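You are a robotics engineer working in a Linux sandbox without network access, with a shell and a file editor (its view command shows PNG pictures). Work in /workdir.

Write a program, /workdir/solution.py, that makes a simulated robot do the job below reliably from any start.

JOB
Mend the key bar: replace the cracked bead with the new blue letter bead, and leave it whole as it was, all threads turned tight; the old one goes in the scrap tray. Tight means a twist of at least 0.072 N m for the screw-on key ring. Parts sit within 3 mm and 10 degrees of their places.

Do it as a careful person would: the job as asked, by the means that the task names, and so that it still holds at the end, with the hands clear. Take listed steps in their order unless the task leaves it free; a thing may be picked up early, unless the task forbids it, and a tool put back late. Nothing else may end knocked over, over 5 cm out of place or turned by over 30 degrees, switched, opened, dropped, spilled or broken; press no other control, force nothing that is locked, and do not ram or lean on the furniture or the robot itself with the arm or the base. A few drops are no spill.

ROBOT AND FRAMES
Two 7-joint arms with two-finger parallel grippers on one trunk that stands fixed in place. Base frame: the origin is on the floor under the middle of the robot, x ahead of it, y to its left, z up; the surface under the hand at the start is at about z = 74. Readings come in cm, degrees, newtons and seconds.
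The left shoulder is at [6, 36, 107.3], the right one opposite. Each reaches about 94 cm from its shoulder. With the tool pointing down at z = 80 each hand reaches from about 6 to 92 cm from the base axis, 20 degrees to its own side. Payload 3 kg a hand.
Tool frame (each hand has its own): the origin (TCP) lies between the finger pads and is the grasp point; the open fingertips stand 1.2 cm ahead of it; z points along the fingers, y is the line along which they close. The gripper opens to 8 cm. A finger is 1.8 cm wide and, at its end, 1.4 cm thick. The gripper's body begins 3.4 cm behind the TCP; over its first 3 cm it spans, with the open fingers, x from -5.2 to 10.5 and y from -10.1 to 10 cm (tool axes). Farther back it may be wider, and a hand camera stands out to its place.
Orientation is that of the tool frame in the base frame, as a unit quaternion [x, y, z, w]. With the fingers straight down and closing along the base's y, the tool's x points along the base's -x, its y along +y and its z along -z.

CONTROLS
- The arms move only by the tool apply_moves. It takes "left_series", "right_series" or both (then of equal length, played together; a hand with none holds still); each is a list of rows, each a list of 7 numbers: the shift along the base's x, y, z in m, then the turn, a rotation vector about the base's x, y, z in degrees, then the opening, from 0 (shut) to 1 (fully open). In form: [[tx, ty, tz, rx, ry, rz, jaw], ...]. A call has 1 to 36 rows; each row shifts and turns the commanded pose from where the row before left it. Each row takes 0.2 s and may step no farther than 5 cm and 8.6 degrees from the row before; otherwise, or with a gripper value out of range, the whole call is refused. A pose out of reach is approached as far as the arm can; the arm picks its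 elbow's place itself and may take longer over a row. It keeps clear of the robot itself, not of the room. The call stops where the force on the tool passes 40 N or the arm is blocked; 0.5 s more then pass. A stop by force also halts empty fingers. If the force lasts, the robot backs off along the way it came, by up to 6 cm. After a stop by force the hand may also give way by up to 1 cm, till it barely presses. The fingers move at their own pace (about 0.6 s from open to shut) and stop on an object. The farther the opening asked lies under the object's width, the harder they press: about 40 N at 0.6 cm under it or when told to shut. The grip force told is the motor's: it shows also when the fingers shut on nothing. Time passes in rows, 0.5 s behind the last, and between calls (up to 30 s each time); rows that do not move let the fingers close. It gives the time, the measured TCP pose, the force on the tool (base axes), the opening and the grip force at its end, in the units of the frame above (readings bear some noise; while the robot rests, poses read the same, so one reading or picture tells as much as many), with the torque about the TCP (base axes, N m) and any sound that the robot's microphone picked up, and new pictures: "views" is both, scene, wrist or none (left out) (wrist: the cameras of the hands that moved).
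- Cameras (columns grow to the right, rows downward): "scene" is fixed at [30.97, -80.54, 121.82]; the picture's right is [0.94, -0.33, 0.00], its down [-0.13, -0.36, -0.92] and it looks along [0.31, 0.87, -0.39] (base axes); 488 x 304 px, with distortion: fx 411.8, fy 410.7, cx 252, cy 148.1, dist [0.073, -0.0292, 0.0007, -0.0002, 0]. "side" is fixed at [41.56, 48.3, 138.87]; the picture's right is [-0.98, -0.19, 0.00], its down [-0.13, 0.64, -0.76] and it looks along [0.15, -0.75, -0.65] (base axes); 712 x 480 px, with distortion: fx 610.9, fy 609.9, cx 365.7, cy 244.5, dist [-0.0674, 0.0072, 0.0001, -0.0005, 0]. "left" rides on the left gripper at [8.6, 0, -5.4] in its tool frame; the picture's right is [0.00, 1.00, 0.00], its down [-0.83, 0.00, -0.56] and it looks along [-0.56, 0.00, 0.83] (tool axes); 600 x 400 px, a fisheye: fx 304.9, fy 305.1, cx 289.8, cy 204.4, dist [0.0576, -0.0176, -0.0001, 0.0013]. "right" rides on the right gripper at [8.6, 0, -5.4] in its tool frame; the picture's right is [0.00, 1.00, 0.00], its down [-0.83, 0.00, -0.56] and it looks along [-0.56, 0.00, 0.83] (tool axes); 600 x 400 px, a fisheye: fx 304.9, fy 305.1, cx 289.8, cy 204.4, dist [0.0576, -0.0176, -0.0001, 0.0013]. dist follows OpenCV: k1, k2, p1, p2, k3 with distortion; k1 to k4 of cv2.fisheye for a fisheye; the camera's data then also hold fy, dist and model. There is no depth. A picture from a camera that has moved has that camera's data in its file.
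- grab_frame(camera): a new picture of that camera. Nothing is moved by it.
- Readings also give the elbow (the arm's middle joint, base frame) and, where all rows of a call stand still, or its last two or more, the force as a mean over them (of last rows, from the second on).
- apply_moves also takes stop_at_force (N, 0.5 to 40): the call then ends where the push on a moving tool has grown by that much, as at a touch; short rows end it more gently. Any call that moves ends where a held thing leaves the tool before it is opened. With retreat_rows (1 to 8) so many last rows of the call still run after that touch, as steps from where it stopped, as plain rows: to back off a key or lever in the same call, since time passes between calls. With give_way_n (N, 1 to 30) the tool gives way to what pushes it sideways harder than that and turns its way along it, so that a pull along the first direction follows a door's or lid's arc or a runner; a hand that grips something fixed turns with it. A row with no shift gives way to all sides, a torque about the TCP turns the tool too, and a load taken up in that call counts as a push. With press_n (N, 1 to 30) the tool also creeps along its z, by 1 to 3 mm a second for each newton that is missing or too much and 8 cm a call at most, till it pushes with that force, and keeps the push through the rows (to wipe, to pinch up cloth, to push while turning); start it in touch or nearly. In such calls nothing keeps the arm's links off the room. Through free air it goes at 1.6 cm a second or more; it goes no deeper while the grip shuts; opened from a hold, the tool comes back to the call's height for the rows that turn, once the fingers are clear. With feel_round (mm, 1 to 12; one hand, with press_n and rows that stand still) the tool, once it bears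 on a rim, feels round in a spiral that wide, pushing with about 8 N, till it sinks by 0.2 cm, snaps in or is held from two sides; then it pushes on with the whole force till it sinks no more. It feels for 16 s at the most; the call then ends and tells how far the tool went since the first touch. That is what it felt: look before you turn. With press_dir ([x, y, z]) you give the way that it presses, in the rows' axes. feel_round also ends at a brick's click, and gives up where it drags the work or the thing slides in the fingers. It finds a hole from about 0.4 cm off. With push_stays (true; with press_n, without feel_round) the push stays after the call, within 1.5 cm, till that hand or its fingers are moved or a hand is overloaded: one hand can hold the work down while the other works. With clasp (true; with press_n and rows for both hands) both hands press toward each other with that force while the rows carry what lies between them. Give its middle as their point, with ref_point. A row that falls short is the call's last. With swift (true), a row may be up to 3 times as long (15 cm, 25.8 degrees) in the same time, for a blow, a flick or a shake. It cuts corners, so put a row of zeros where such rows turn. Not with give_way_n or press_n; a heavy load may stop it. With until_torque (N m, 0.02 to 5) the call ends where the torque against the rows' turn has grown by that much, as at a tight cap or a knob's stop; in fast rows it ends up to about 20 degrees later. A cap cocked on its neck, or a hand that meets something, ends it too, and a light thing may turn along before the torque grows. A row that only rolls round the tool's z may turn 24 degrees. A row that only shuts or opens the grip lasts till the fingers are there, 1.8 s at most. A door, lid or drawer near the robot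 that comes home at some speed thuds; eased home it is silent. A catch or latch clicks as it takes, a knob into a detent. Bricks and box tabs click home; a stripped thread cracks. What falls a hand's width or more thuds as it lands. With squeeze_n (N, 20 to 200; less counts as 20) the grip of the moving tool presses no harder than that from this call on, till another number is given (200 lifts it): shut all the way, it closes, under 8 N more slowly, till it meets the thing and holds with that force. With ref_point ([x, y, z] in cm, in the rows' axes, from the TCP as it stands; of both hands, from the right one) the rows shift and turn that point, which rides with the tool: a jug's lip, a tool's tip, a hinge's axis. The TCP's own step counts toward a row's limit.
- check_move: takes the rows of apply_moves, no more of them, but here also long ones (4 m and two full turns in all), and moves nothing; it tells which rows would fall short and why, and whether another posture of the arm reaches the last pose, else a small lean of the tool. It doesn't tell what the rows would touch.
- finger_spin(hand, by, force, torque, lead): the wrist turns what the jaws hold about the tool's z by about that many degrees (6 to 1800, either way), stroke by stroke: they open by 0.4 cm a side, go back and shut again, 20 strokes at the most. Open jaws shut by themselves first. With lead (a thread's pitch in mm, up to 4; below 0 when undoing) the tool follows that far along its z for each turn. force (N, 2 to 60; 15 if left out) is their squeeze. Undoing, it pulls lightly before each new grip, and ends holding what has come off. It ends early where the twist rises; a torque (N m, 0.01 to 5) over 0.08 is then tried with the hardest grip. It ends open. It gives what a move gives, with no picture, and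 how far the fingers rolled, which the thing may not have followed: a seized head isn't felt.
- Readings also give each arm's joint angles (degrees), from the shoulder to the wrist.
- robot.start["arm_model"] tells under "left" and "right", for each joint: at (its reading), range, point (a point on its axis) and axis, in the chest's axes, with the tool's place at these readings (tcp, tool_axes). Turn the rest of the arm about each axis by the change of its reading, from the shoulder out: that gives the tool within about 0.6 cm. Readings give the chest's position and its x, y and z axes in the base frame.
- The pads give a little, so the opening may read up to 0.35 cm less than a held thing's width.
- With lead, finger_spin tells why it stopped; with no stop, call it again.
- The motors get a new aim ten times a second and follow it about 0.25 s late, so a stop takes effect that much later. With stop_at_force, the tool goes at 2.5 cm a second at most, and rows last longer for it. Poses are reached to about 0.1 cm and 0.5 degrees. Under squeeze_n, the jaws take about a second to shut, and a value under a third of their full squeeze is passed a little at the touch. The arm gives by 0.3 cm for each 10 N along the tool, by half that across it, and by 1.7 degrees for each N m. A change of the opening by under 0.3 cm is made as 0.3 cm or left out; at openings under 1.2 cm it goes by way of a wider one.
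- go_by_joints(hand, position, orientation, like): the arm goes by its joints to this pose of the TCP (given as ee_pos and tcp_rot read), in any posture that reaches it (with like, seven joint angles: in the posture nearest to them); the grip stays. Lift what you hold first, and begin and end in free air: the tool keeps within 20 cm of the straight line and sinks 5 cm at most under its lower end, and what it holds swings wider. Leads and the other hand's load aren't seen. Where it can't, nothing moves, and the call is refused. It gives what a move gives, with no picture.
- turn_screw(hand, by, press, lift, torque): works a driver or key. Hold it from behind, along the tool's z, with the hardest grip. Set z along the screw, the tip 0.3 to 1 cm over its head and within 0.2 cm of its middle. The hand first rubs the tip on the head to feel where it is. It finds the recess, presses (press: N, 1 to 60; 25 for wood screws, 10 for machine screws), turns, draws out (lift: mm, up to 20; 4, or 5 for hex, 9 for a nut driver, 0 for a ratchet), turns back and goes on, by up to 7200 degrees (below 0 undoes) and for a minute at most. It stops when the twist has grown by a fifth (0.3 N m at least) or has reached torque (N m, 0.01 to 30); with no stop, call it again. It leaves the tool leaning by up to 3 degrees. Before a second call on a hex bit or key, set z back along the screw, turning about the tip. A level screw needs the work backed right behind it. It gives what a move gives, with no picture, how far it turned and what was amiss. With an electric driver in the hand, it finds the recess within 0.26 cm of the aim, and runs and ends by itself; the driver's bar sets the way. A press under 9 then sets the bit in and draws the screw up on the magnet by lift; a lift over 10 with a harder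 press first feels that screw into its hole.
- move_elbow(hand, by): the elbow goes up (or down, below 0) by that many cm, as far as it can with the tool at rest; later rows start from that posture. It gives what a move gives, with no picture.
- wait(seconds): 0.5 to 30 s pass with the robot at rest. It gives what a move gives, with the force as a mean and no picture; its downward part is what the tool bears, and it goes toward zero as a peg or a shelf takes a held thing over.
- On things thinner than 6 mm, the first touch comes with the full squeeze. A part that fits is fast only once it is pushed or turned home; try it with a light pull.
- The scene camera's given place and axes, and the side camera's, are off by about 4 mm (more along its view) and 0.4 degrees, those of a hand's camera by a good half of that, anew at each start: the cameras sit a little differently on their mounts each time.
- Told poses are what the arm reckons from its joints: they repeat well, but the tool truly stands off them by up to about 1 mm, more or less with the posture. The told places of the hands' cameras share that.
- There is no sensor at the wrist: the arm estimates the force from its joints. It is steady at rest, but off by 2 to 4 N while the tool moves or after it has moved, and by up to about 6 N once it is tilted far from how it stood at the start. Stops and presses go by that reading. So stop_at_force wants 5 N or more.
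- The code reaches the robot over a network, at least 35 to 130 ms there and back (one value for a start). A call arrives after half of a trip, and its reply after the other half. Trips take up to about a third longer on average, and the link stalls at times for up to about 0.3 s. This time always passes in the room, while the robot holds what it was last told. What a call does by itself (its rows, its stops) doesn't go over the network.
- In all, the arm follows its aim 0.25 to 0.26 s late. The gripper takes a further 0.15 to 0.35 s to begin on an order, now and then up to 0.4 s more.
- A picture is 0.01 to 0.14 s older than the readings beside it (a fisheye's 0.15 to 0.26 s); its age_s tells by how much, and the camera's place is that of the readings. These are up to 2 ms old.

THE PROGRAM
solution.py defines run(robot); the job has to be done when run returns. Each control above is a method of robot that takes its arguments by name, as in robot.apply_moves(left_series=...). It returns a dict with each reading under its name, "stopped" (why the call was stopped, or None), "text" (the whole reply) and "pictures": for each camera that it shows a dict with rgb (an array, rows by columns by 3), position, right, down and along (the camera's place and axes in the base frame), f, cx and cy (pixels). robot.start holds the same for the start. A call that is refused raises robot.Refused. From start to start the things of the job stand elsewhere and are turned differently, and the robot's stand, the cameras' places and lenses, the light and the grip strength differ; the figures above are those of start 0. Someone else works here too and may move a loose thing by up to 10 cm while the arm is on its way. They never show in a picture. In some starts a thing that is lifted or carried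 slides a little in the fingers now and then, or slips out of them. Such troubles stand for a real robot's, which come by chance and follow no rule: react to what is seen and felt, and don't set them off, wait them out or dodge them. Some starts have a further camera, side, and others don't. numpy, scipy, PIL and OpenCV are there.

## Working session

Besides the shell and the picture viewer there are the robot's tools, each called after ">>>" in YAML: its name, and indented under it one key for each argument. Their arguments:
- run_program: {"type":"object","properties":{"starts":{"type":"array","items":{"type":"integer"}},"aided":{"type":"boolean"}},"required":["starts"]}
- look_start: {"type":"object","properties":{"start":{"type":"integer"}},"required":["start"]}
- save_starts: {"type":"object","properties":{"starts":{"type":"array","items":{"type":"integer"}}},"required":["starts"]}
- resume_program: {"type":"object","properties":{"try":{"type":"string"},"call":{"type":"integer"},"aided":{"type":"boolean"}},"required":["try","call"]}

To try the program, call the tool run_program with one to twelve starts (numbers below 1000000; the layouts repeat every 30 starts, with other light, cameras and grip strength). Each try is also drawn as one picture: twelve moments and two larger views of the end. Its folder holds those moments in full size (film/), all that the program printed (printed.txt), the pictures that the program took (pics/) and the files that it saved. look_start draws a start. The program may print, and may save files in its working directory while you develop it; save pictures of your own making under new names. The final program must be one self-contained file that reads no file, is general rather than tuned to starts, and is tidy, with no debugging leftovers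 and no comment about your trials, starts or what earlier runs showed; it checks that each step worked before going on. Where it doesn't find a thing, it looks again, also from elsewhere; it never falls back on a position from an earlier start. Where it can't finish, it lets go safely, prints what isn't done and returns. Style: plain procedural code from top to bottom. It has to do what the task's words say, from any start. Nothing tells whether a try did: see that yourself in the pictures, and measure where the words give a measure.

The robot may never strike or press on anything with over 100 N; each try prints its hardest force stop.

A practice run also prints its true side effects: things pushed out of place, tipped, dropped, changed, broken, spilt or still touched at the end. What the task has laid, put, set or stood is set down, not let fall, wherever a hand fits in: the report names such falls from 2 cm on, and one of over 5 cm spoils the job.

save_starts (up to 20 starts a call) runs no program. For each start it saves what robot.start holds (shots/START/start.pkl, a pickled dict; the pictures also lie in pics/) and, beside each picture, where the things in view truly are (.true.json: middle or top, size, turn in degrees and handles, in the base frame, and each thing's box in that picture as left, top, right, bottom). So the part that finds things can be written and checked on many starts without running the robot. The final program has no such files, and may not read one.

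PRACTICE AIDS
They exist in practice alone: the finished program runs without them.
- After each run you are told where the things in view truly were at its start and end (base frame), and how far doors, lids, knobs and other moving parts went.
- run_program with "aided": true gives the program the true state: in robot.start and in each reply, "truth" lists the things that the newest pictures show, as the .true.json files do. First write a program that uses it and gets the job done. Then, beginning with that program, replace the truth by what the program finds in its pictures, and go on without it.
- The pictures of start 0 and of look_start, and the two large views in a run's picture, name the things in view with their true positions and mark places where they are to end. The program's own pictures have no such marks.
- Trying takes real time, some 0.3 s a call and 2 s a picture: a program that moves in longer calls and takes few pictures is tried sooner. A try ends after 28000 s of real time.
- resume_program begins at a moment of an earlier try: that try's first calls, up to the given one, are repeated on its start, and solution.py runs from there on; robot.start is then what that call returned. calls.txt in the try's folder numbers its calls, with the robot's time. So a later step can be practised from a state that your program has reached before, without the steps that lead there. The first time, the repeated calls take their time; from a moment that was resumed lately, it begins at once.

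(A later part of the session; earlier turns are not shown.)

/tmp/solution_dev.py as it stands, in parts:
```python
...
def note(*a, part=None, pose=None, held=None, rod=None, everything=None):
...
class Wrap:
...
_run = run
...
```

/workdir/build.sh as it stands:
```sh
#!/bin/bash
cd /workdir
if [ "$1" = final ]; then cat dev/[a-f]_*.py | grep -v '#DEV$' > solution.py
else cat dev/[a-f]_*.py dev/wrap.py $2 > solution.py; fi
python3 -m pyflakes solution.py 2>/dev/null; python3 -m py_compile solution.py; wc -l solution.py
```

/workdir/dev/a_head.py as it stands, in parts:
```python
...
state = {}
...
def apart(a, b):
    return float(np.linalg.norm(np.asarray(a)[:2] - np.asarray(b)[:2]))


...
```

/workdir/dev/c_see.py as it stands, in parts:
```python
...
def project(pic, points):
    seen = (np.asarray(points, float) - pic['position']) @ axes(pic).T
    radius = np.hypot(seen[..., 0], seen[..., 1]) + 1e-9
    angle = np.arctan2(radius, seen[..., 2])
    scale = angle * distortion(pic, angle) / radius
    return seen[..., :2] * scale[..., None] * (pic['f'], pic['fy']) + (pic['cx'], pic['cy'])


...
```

View /workdir/v/last.png

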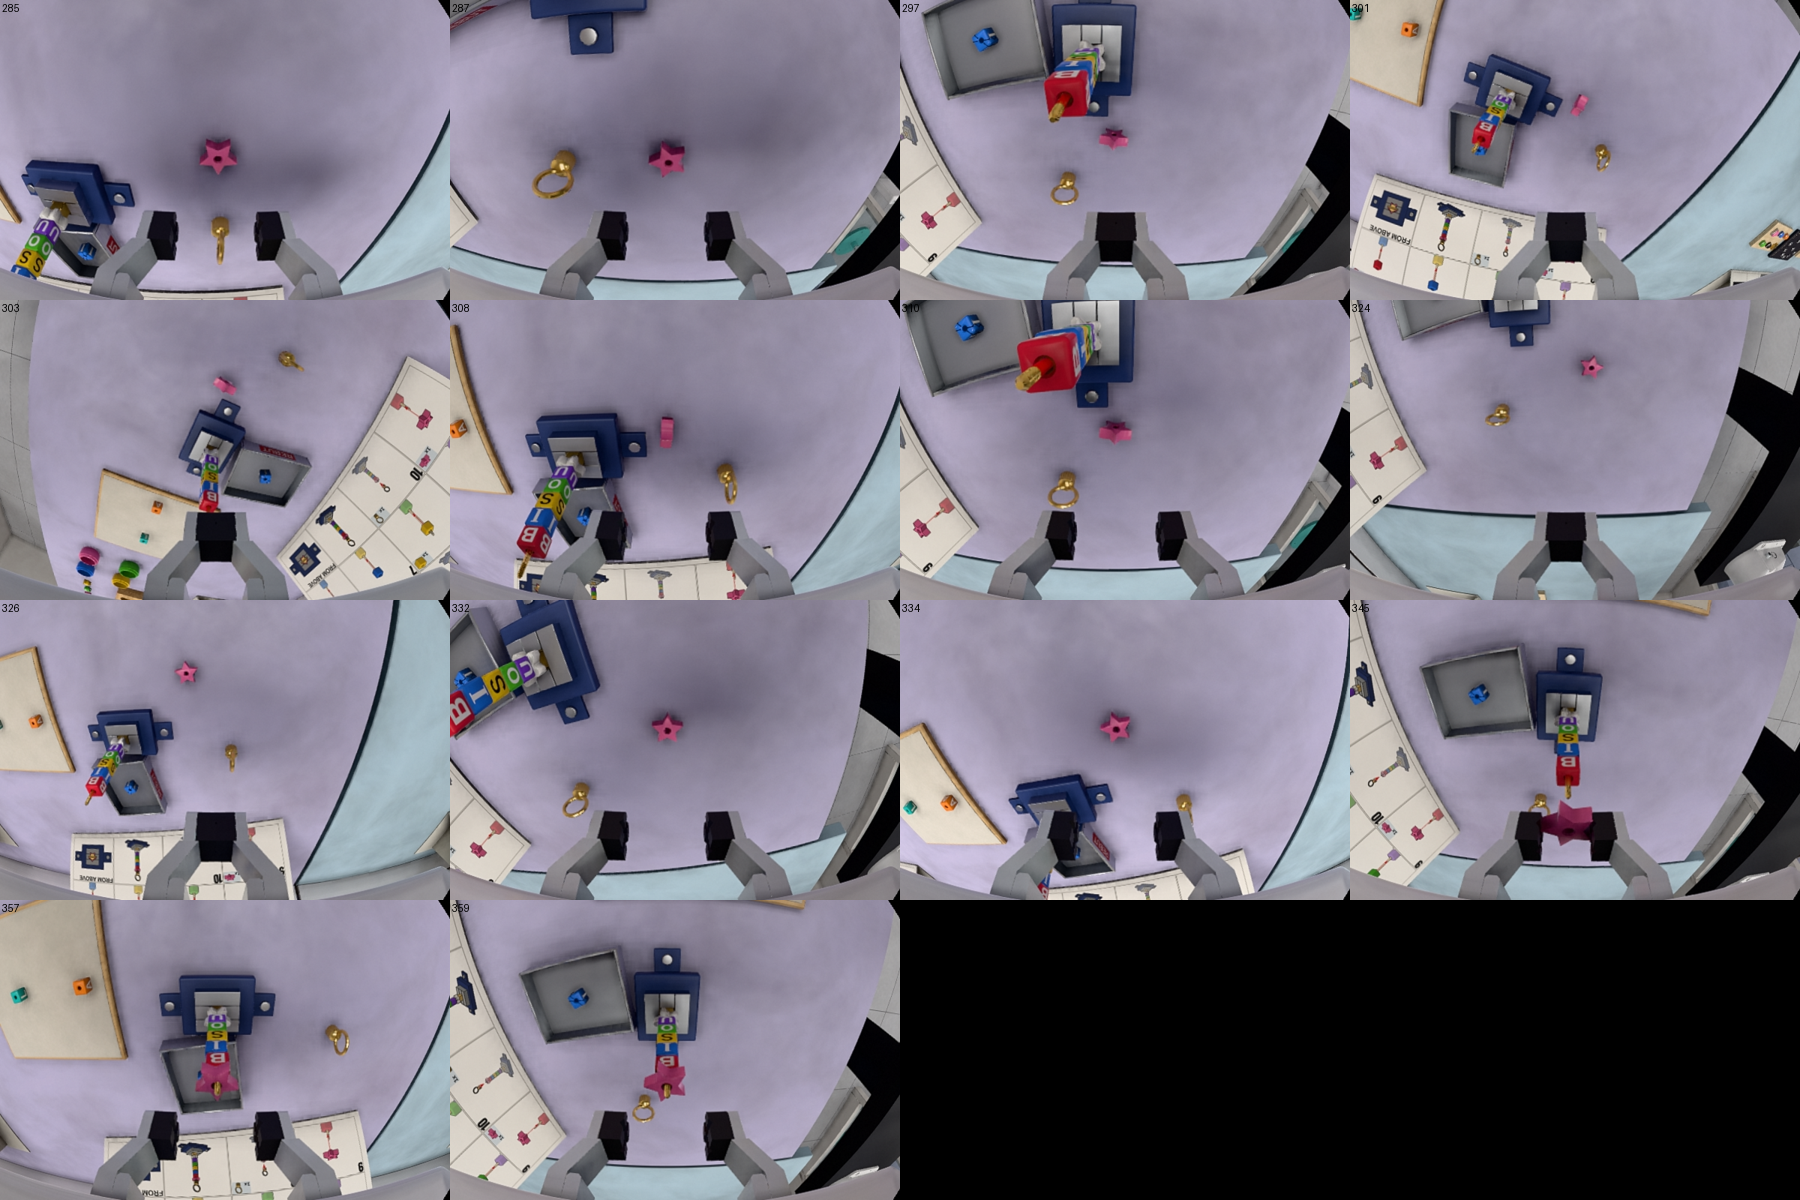

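```bash
cd /workdir; python3 - <<'E'
import difflib
def seq(d):
    L=[l.split() for l in open(f'runs/{d}/calls.txt') if l.split()[0].isdigit()]
    t=[0]+[float(l[1]) for l in L]
    return [(l[3][:5],round(b-a,1),int(l[0])) for l,a,b in zip(L,t,t[1:])]
for a,b in (('070_start438','066_start408'),('067_start417','070_start447')):
    A,B=seq(a),seq(b); print(a,len(A),len(B))
    i=j=0
    # align by dynamic programming on kind and duration
    import numpy as np
    n,m=len(A),len(B); C=np.zeros((n+1,m+1)); C[:,0]=np.arange(n+1); C[0]=np.arange(m+1)
    cost=lambda x,y: 3 if x[0]!=y[0] else min(abs(x[1]-y[1]),1.5)
    for i in range(1,n+1):
        for j in range(1,m+1): C[i,j]=min(C[i-1,j]+1,C[i,j-1]+1,C[i-1,j-1]+cost(A[i-1],B[j-1]))
    i,j=n,m; out=[]
    while i and j:
        if C[i,j]==C[i-1,j-1]+cost(A[i-1],B[j-1]):
            if abs(A[i-1][1]-B[j-1][1])>1.2: out.append(f'{A[i-1]}~{B[j-1][1]}')
            i-=1;j-=1
        elif C[i,j]==C[i-1,j]+1: out.append(f'+{A[i-1]}'); i-=1
        else: out.append(f'-{B[j-1]}'); j-=1
    print(' '.join(out[::-1]).replace("'",""))
E
grep -h 'STOP' runs/0[3-6]*/log.txt | grep -v 'left the tool' | sed 's/^[0-9]* #[0-9]* //' | cut -c1-45 | sed 's/[0-9.]\+/N/g' | sort | uniq -c | sort -rn | head; grep 'STOP' runs/0[3-6]*/log.txt | grep -i ' 40\|passed\|passes' | head -20; grep -h ' spin ' runs/0[3-6]*/log.txt | sed 's/.*\] \(.*\) \[.the.*/\1/' | cut -c1-60| sed 's/[0-9.-]\+/N/g' | sort | uniq -c | sort -rn | head -5
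```

```text
070_start438 416 435
(apply, 2.4, 10)~3.7 +(apply, 0.7, 18) +(apply, 0.8, 19) -(apply, 0.7, 125) -(apply, 0.8, 126) -(apply, 0.8, 127) -(apply, 0.7, 128) -(apply, 0.8, 146) -(apply, 0.8, 147) -(apply, 0.7, 148) -(apply, 0.8, 149) -(apply, 0.7, 150) -(apply, 0.8, 151) -(apply, 0.7, 169) -(apply, 0.7, 171) -(apply, 0.8, 216) -(apply, 0.8, 217) -(apply, 0.7, 218) -(apply, 0.8, 219) -(apply, 0.8, 220) -(apply, 0.7, 221) -(apply, 0.8, 226) -(apply, 0.8, 227) -(apply, 0.8, 228) -(apply, 0.7, 229) -(apply, 0.8, 230) -(apply, 0.8, 233) -(apply, 2.0, 262) -(apply, 0.7, 294) -(apply, 0.8, 295) -(apply, 0.8, 296) -(apply, 0.7, 297) -(apply, 0.8, 298) -(apply, 0.7, 299) +(apply, 0.8, 303) +(apply, 0.8, 304) +(apply, 0.7, 305) +(apply, 0.8, 306) +(apply, 0.8, 311) +(apply, 0.8, 312) +(apply, 0.7, 313) +(apply, 0.8, 314) +(apply, 0.7, 315) +(apply, 0.8, 316)
067_start417 441 431
-(go_by, 1.8, 2) -(apply, 0.8, 121) -(apply, 0.8, 122) -(apply, 0.8, 123) -(apply, 0.7, 125) -(apply, 1.1, 133) +(apply, 0.8, 155) +(apply, 0.8, 156) +(apply, 0.7, 192) +(apply, 0.8, 193) +(apply, 0.7, 194) +(apply, 0.8, 195) +(apply, 0.7, 196) +(apply, 0.8, 197) +(apply, 0.7, 200) -(apply, 0.9, 226) -(apply, 0.8, 227) -(apply, 0.8, 228) -(apply, 0.8, 229) +(apply, 0.7, 255) +(apply, 0.8, 256) +(apply, 0.8, 257) +(apply, 0.7, 258) +(apply, 0.8, 259) +(apply, 0.8, 260) +(apply, 0.8, 265) +(apply, 0.8, 266) +(apply, 0.7, 267) +(apply, 0.8, 268) +(apply, 0.7, 269) +(apply, 0.8, 270) +(apply, 0.7, 299) +(apply, 0.8, 300) -(apply, 0.8, 292) -(apply, 0.7, 293) -(apply, 0.8, 294) -(apply, 0.8, 295) +(apply, 1.9, 333) +(apply, 3.0, 335) +(grab_, 0.4, 336) -(apply, 2.0, 328) -(apply, 2.8, 330) -(grab_, 0.4, 331) +(apply, 2.1, 344)
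    117 STOP stopped in row N (right hand): the forc
     69 STOP stopped in row N (right hand): the force
      3 STOP stopped in row N (right hand): the arm w
      3 STOP stopped in row N (left hand): the force 
      3 STOP stopped in row N (left hand): the force
      1 STOP  ['heard: thud, thud'] [N, -N, N
      1 STOP  ['heard: thud'] [N, -N, N] 
runs/031_start16/log.txt:624 #336 STOP stopped in row 1 (right hand): the force on the tool passed its limit   [59.33, 5.87, 75.46] [-0.7, 0.5, -1.3]
runs/034_start16/log.txt:494 #137 STOP stopped in row 12 (right hand): the force on the tool passed its limit  [58.09, 10.9, 75.73] [-0.7, -1.5, 2.0]
runs/053_start176/log.txt:318 #268 STOP stopped in row 1 (right hand): the force on the tool passed its limit   [51.62, -11.12, 75.43] [1.1, -2.3, 0.5]
runs/058_start311/log.txt:416 #349 STOP stopped in row 3 (left hand): the force on the tool passed its limit a  [60.42, 0.83, 93.29] [-1.1, -0.3, 0.6]
runs/058_start311/log.txt:417 #350 STOP stopped in row 3 (right hand): the force on the tool passed its limit   [58.82, -2.8, 94.32] [0.9, 0.4, 0.4]
    159 N #N spin [N N N  N N] None ['chest a
    112 N #N spin [N N N  N  N] None ['chest a
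    102 N #N spin [ N N  N   N  N] None ['ch
     73 N #N spin [ N N  N   N   N] None ['ch
     61 N #N spin [ N  N  N N  N] the twist
```

```bash
cd /workdir; grep -h ' spin ' runs/0[3-6]*/log.txt | python3 -c "
import sys,re,collections
c=collections.Counter(re.sub(r'-?[0-9.]+','N',l.split(']',1)[1].split('[')[0])[:90] for l in sys.stdin); print(*c.most_common(8),sep='\n')"
cat > dev/x_replay.py <<'E'

class Wrap2(Wrap):
    def __getattr__(s, name):
        inner = Wrap.__getattr__(s, name)
        def f(**k):
            r = inner(**k)
            if name in ('apply_moves', 'finger_spin', 'go_by_joints'):
                F = r[state['hand'] + '_wrist_force']
                if r['stopped'] or np.linalg.norm(F) > 9:
                    import traceback
                    note('FORCE', name, F, r[state['hand'] + '_ee_pos'], r['stopped'], [x.name for x in traceback.extract_stack()[-6:-1]])
            return r
        return f
def DEVRUN(w):
    w2 = Wrap2(w.r); DEV['aided'] = False
    _run(w2); DEV['aided'] = True
E
./build.sh dev dev/x_replay.py
```

```text
(' None ', 1199)
(' the twist at the wrist rose to the torque asked for ', 218)
1540 solution.py
```

>>> run_program:
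  starts: [438,417,443]
  aided: true

```text
start 438: the program ran to its end; ended at 640 s after 425 calls; force stops 0; side effects: none; picture: runs/071_start438/film.png
truly, at the start (base frame, cm): bead bar middle [73.5, -1.5, 81.0], turned -90.0 degrees; flower bead middle [73.5, -1.5, 77.6], turned -90.0 degrees; letter bead middle [73.5, -1.5, 78.8], turned -90.0 degrees; letter bead middle [73.5, -1.5, 80.2], turned -90.0 degrees; letter bead middle [73.5, -1.5, 81.6], turned -90.0 degrees; letter bead middle [63.5, -3.1, 74.7], turned -93.0 degrees; letter bead middle [73.5, -1.5, 84.4], turned -90.0 degrees; star bead middle [73.6, -1.5, 85.5], turned -90.0 degrees; screw-on key ring middle [73.5, -1.6, 88.0], turned -90.0 degrees; cracked bead middle [73.5, -1.5, 83.0], turned -90.0 degrees; scrap tray top [71.5, 18.5, 74.4], turned -90.0 degrees; spare bead middle [70.5, -23.8, 75.6], turned -86.0 degrees; capsule cup middle [60.5, -39.0, 75.3], turned -90.0 degrees; spare bead middle [70.5, -14.6, 75.6], turned -89.0 degrees; felt bead board middle [70.5, -21.5, 74.5], turned -90.0 degrees; capsule cup middle [70.0, -39.0, 75.3], turned -90.0 degrees
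truly, at the end (base frame, cm): bead bar middle [73.5, -1.6, 81.0], turned -89.0 degrees; flower bead middle [73.5, -1.6, 77.6], turned -90.0 degrees; letter bead middle [73.5, -1.6, 78.8], turned -90.0 degrees; letter bead middle [73.5, -1.6, 80.2], turned -90.0 degrees; letter bead middle [73.5, -1.6, 81.6], turned -90.0 degrees; letter bead middle [73.5, -1.6, 83.0], turned -1.0 degrees; letter bead middle [73.5, -1.6, 84.4], turned -90.0 degrees; star bead middle [73.6, -1.6, 85.5], turned -91.0 degrees; screw-on key ring middle [73.5, -1.6, 88.0], turned -94.0 degrees; cracked bead middle [71.6, 18.6, 75.1], turned -150.0 degrees; scrap tray top [71.5, 18.5, 74.4], turned -90.0 degrees; capsule cup middle [60.5, -39.0, 75.3], turned -90.0 degrees; capsule cup middle [59.5, -47.5, 75.3], turned -90.0 degrees; capsule cup middle [70.0, -39.0, 75.3], turned -90.0 degrees
The key bar is mended.

start 417: the program ran to its end; ended at 679 s after 453 calls; force stops 1, the hardest at 40 N; side effects: none; picture: runs/071_start417/film.png
truly, at the start (base frame, cm): bead bar middle [73.5, -16.5, 81.0], turned -90.0 degrees; flower bead middle [73.5, -16.5, 77.6], turned -90.0 degrees; letter bead middle [73.5, -16.5, 78.8], turned -90.0 degrees; letter bead middle [73.5, -16.5, 80.2], turned -90.0 degrees; letter bead middle [73.5, -16.5, 81.6], turned -90.0 degrees; letter bead middle [78.9, -20.1, 74.7], turned -76.0 degrees; letter bead middle [73.5, -16.5, 84.4], turned -90.0 degrees; star bead middle [73.6, -16.5, 85.5], turned -90.0 degrees; screw-on key ring middle [73.5, -16.6, 88.0], turned -90.0 degrees; cracked bead middle [73.5, -16.5, 83.0], turned -90.0 degrees; scrap tray top [71.5, 3.5, 74.4], turned -90.0 degrees; scrap tray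 middle [71.5, 3.5, 75.1], turned -90.0 degrees; spare bead middle [70.5, -29.6, 75.6], turned -89.0 degrees; spare bead middle [70.5, -38.8, 75.6], turned -86.0 degrees; felt bead board middle [70.5, -36.5, 74.5], turned -90.0 degrees; capsule cup middle [60.5, -54.0, 75.3], turned -90.0 degrees
truly, at the end (base frame, cm): bead bar middle [73.5, -16.5, 81.0], turned -90.0 degrees; flower bead middle [73.5, -16.5, 77.6], turned -90.0 degrees; letter bead middle [73.5, -16.5, 78.8], turned -90.0 degrees; letter bead middle [73.5, -16.5, 80.2], turned -90.0 degrees; letter bead middle [73.5, -16.5, 81.6], turned -90.0 degrees; letter bead middle [73.5, -16.4, 83.0], turned -1.0 degrees; letter bead middle [73.5, -16.4, 84.4], turned -90.0 degrees; star bead middle [73.6, -16.5, 85.5], turned -91.0 degrees; screw-on key ring middle [73.5, -16.6, 88.0], turned -91.0 degrees; cracked bead middle [71.2, 3.4, 75.1], turned -180.0 degrees; scrap tray top [71.5, 3.5, 74.4], turned -90.0 degrees; capsule cup middle [60.5, -54.0, 75.3], turned -90.0 degrees; spare bead middle [70.5, -38.8, 75.6], turned -86.0 degrees
The key bar is mended.

start 443: the program ran to its end; ended at 641 s after 419 calls; force stops 0; side effects: none; picture: runs/071_start443/film.png
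truly, at the start (base frame, cm): bead bar middle [63.5, -21.5, 81.0], turned -90.0 degrees; flower bead middle [63.5, -21.5, 77.6], turned -90.0 degrees; letter bead middle [63.5, -21.5, 78.8], turned -90.0 degrees; letter bead middle [63.5, -21.5, 80.2], turned -90.0 degrees; letter bead middle [63.5, -21.5, 81.6], turned -90.0 degrees; letter bead middle [57.8, -14.7, 74.7], turned 159.0 degrees; letter bead middle [63.5, -21.5, 84.4], turned -90.0 degrees; star bead middle [63.6, -21.5, 85.5], turned -90.0 degrees; screw-on key ring middle [63.5, -21.6, 88.0], turned -90.0 degrees; cracked bead middle [63.5, -21.5, 83.0], turned -90.0 degrees; scrap tray top [72.1, -22.9, 74.4], turned -172.0 degrees; spare bead middle [60.5, -43.8, 75.6], turned -86.0 degrees; capsule cup middle [50.5, -59.0, 75.3], turned -90.0 degrees; felt bead board middle [60.5, -41.5, 74.5], turned -90.0 degrees; spare bead middle [60.5, -34.6, 75.6], turned -89.0 degrees; capsule cup middle [60.0, -59.0, 75.3], turned -90.0 degrees
truly, at the end (base frame, cm): bead bar middle [63.5, -21.5, 81.0], turned -89.0 degrees; flower bead middle [63.5, -21.5, 77.6], turned -90.0 degrees; letter bead middle [63.5, -21.5, 78.8], turned -90.0 degrees; letter bead middle [63.5, -21.5, 80.2], turned -90.0 degrees; letter bead middle [63.5, -21.5, 81.6], turned -90.0 degrees; letter bead middle [63.5, -21.5, 83.0], turned -90.0 degrees; letter bead middle [63.5, -21.5, 84.4], turned -90.0 degrees; star bead middle [63.7, -21.5, 85.5], turned -90.0 degrees; screw-on key ring middle [63.5, -21.6, 88.0], turned -87.0 degrees; cracked bead middle [72.0, -22.9, 75.1], turned -156.0 degrees; scrap tray top [72.1, -22.9, 74.4], turned -172.0 degrees; spare bead middle [60.5, -34.6, 75.6], turned -89.0 degrees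; spare bead middle [60.5, -43.8, 75.6], turned -86.0 degrees; felt bead board middle [60.5, -41.5, 74.5], turned -90.0 degrees; capsule cup middle [50.5, -59.0, 75.3], turned -90.0 degrees
The key bar is mended.
```

```bash
cd /workdir; grep -B3 -A3 'FORCE\|STOP' runs/071_start417/log.txt | cut -c1-260 | head -70; echo; grep -h 'FORCE' runs/071_start438/log.txt runs/071_start443/log.txt | cut -c1-260; cp final_candidate_3.py solution.py
```

```text
159 #119 side 0 [9. 9. 9.] 0.0
168 #128 gripped star 2.27 39.2 [ 73.79 -16.5   86.47]
169 #130 choice 0 0.0 [ 61.62 -22.05  75.36  94.37   0.  ] 3.77 0.0
179 #133 STOP stopped in row 12 (right hand): the force on the tool changed by as mu  [61.7, -22.01, 75.37] [0.9, -0.7, -0.7]
179 #133 FORCE apply_moves [0.9, -0.7, -0.7] [61.7, -22.01, 75.37] stopped in row 12 (right hand): the force on the tool changed by as much as was asked; the commanded pose now lies on the row's line, as far along as the tool got ['take_off', 'park', 'set_down
180 #134 setting star 0.0 [-1.8, -1.5, 2.8]
191 #143 fit red [ 73.58 -16.51  83.46  92.69] 0.6  ERR [ 0.08 -0.01 -0.24 -0.31] tilt0
191 #143 side 20 [0.   0.01 0.02] 0.29
--
259 #194 fit new [ 79.05 -19.99  73.62 105.49] 1.0  ERR [ 0.15  0.11 -0.38  1.49] tilt0
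259 #194 letters new [ 0.01 -0.49 -0.84 -0.56 -0.73 -0.01]
259 #195 choice 0 1.0 [ 79.05 -19.99  75.45   5.49   0.  ] 3.0 [0.   0.   0.75] 0.0
277 #206 STOP stopped in row 1 (right hand): the force on the tool passed its limit   [79.03, -20.02, 75.44] [-0.4, -1.0, -0.1]
277 #206 FORCE apply_moves [-0.4, -1.0, -0.1] [79.03, -20.02, 75.44] stopped in row 1 (right hand): the force on the tool passed its limit at 40 N (the readings are from after the stop); the commanded pose is now the measured one ['bring_out', 'take', 'go', '<
278 #207 gripped new 1.33 39.0 0.01
278 #208 choice 0 0.5 [ 70.6   -5.54  75.45 -24.51   0.  ] 2.83 0.0
288 #211 setting new 0.0 [2.0, -0.4, 0.8]
--
580 #406 spin [ 73.51 -16.51  87.68   0.23  -0.23] None ['stops so far: 1, the hardest at 40 N', 'fingers rolled: 180.0', 'strokes: 2']
594 #411 spin [ 73.49 -16.35  87.7    0.23  -0.34] None ['stops so far: 1, the hardest at 40 N', 'fingers rolled: 180.0', 'strokes: 2']
607 #416 spin [ 73.56 -16.47  87.66   0.11  -0.23] None ['stops so far: 1, the hardest at 40 N', 'fingers rolled: 180.0', 'strokes: 2']
629 #421 FORCE finger_spin [-0.4, -0.9, -1.5] [73.59, -16.44, 87.75] the twist at the wrist rose to the torque asked for ['DEVRUN', 'run', 'mend', 'screw_ring_on', 'tighten_ring']
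629 #421 spin [ 73.59 -16.44  87.75 112.02  -0.22] the twist at the wrist rose to the torque asked for ['fingers rolled: 112.0', 'strokes: 3', 'stopped: the twist at the wrist rose to the torque asked for']
642 #423 FORCE finger_spin [1.3, -1.0, -1.8] [73.59, -16.4, 87.76] the twist at the wrist rose to the torque asked for ['DEVRUN', 'run', 'mend', 'screw_ring_on', 'tighten_ring']
642 #423 spin [ 73.59 -16.4   87.76 102.34  -0.34] the twist at the wrist rose to the torque asked for ['fingers rolled: 2.0', 'strokes: 2', 'stopped: the twist at the wrist rose to the torque asked for']
650 #430 fit ring [ 73.58 -16.54  85.86  87.03] 0.9  ERR [ 0.08  0.06 -0.14  0.03] tilt0
650 #430 side 24 [-0.02 -0.01 -0.  ] 1.46

588 #393 FORCE finger_spin [0.2, 0.5, 0.7] [73.59, -1.59, 87.63] the twist at the wrist rose to the torque asked for ['DEVRUN', 'run', 'mend', 'screw_ring_on', 'tighten_ring']
602 #395 FORCE finger_spin [0.8, -0.2, -0.2] [73.58, -1.58, 87.64] the twist at the wrist rose to the torque asked for ['DEVRUN', 'run', 'mend', 'screw_ring_on', 'tighten_ring']
410 #319 FORCE apply_moves [0.5, -0.3, 1.8] [63.51, -21.46, 87.97] stopped in row 17 (right hand): the force on the tool changed by as much as was asked; the commanded pose now lies on the row's line, as far along as the tool got ['mend', 'screw_ring_on', 'sta
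590 #387 FORCE finger_spin [2.3, -0.8, -0.7] [63.57, -21.43, 87.67] the twist at the wrist rose to the torque asked for ['DEVRUN', 'run', 'mend', 'screw_ring_on', 'tighten_ring']
604 #389 FORCE finger_spin [1.1, 0.5, 1.3] [63.59, -21.42, 87.66] the twist at the wrist rose to the torque asked for ['DEVRUN', 'run', 'mend', 'screw_ring_on', 'tighten_ring']
```

```bash
cd /workdir; cat > solution.py <<'E'
def run(robot):
    for c in ('right', 'scene'):
        r = robot.grab_frame(camera=c)
        for t in r['truth']:
            if 'star' in t['name']: print(c, t)
E
python3 - <<'E'
import sys,glob,json,numpy as np,cv2
from PIL import Image, ImageDraw
sys.path.insert(0,'/workdir'); import final_candidate_3 as S
def load(f):
    j=json.load(open(f[:-3]+'json')); j={k:(np.array(v) if isinstance(v,list) else v) for k,v in j.items()}
    j['rgb']=np.array(Image.open(f).convert('RGB')); return j
fs=sorted(glob.glob('runs/070_start443/pics/*_right.png'))
P=[(f,load(f)) for f in fs]
S_=[(f,p) for f,p in P if abs(p['position'][2]-95)<.4 and abs(S.apart(p['position'],(63.5,-21.5))-8.6)<.5]
S_=S_[:2]+S_[-2:]; T=[]
for f,p in S_:
    c=S.project(p,np.array([63.5,-21.5,85.6])).astype(int)
    im=Image.fromarray(cv2.resize(p['rgb'][c[1]-40:c[1]+35,c[0]-38:c[0]+38],None,fx=6,fy=6,interpolation=cv2.INTER_CUBIC)); ImageDraw.Draw(im).text((2,2),f.split('/')[-1],fill=(0,0,0)); T.append(np.array(im))
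Image.fromarray(np.hstack(T)).save('v/last.png')
E
```

```text
(no output)
```

View /workdir/v/last.png

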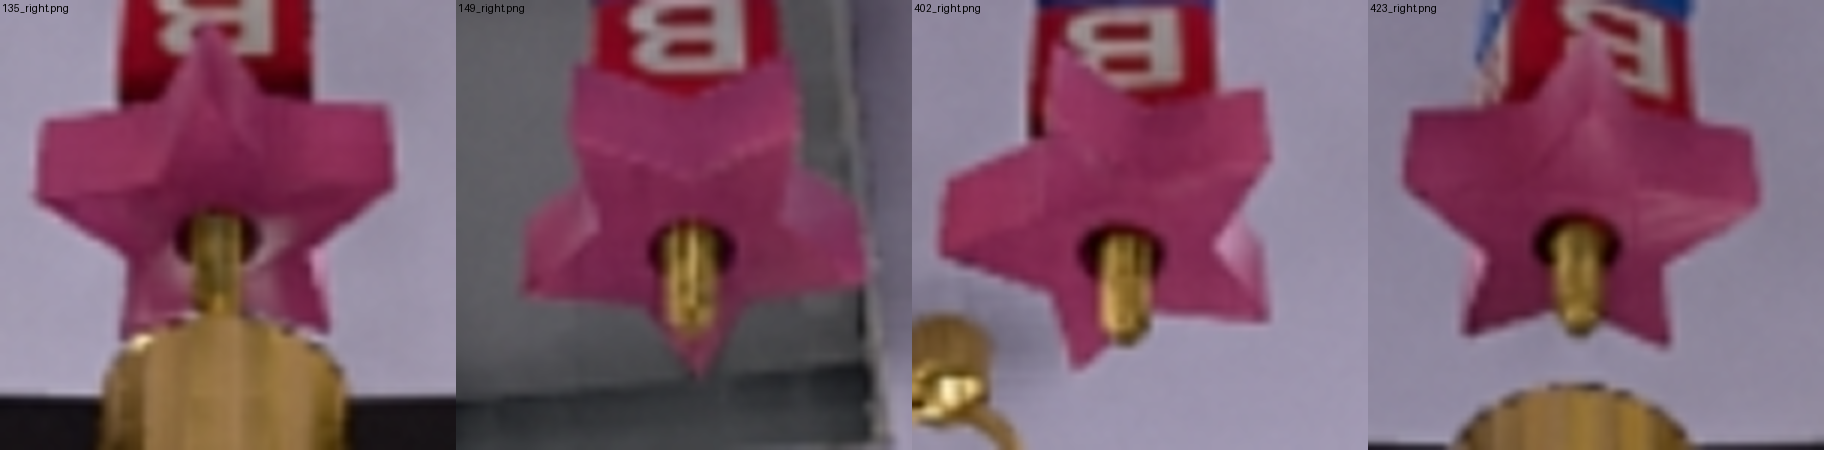

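>>> resume_program:
  try: "070_start443"
  call: 506
  aided: true

```text
start 443: the program ran to its end; ended at 741 s after 2 calls; force stops 0; side effects: none; picture: runs/072_start443/film.png
truly, at the start (base frame, cm): bead bar middle [63.5, -21.5, 81.0], turned -90.0 degrees; flower bead middle [63.5, -21.5, 77.6], turned -90.0 degrees; letter bead middle [63.5, -21.5, 78.8], turned -90.0 degrees; letter bead middle [63.5, -21.5, 80.2], turned -90.0 degrees; letter bead middle [63.5, -21.5, 81.6], turned -90.0 degrees; letter bead middle [57.8, -14.7, 74.7], turned 159.0 degrees; letter bead middle [63.5, -21.5, 84.4], turned -90.0 degrees; star bead middle [63.6, -21.5, 85.5], turned -90.0 degrees; screw-on key ring middle [63.5, -21.6, 88.0], turned -90.0 degrees; cracked bead middle [63.5, -21.5, 83.0], turned -90.0 degrees; scrap tray top [72.1, -22.9, 74.4], turned -172.0 degrees; spare bead middle [60.5, -43.8, 75.6], turned -86.0 degrees; capsule cup middle [50.5, -59.0, 75.3], turned -90.0 degrees; felt bead board middle [60.5, -41.5, 74.5], turned -90.0 degrees; spare bead middle [60.5, -34.6, 75.6], turned -89.0 degrees; capsule cup middle [60.0, -59.0, 75.3], turned -90.0 degrees
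truly, at the end (base frame, cm): bead bar middle [63.5, -21.5, 81.0], turned -89.0 degrees; flower bead middle [63.5, -21.6, 77.6], turned -90.0 degrees; letter bead middle [63.5, -21.6, 78.8], turned -90.0 degrees; letter bead middle [63.5, -21.6, 80.2], turned -90.0 degrees; letter bead middle [63.5, -21.6, 81.6], turned -90.0 degrees; letter bead middle [63.5, -21.6, 83.0], turned -89.0 degrees; letter bead middle [63.4, -21.6, 84.4], turned -90.0 degrees; star bead middle [63.5, -21.7, 85.5], turned -51.0 degrees; screw-on key ring middle [63.5, -21.6, 88.0], turned -90.0 degrees; cracked bead middle [72.1, -22.9, 75.1], turned -155.0 degrees; scrap tray top [72.1, -22.9, 74.4], turned -172.0 degrees; scrap tray middle [72.1, -22.9, 75.1], turned -172.0 degrees; spare bead middle [60.5, -34.6, 75.6], turned -89.0 degrees; felt bead board middle [60.5, -41.5, 74.5], turned -90.0 degrees; spare bead middle [60.5, -43.8, 75.6], turned -86.0 degrees; leaflet middle [92.9, -18.7, 87.3], turned -81.0 degrees
right {'name': 'star bead', 'centre': [63.5, -21.7, 85.5], 'size': [2.5, 2.4, 0.9], 'yaw': -51.0, 'tilt': 180, 'foot_top_z': [85.1, 86.0]}
scene {'name': 'star bead', 'centre': [63.5, -21.7, 85.5], 'size': [2.5, 2.4, 0.9], 'yaw': -51.0, 'tilt': 180, 'foot_top_z': [85.1, 86.0]}
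```

```bash
cd /workdir; ./build.sh final; md5sum solution.py final_candidate_3.py
```

```text
1421 solution.py
090be695268e64f1a8a519f257c13bab  solution.py
090be695268e64f1a8a519f257c13bab  final_candidate_3.py
```

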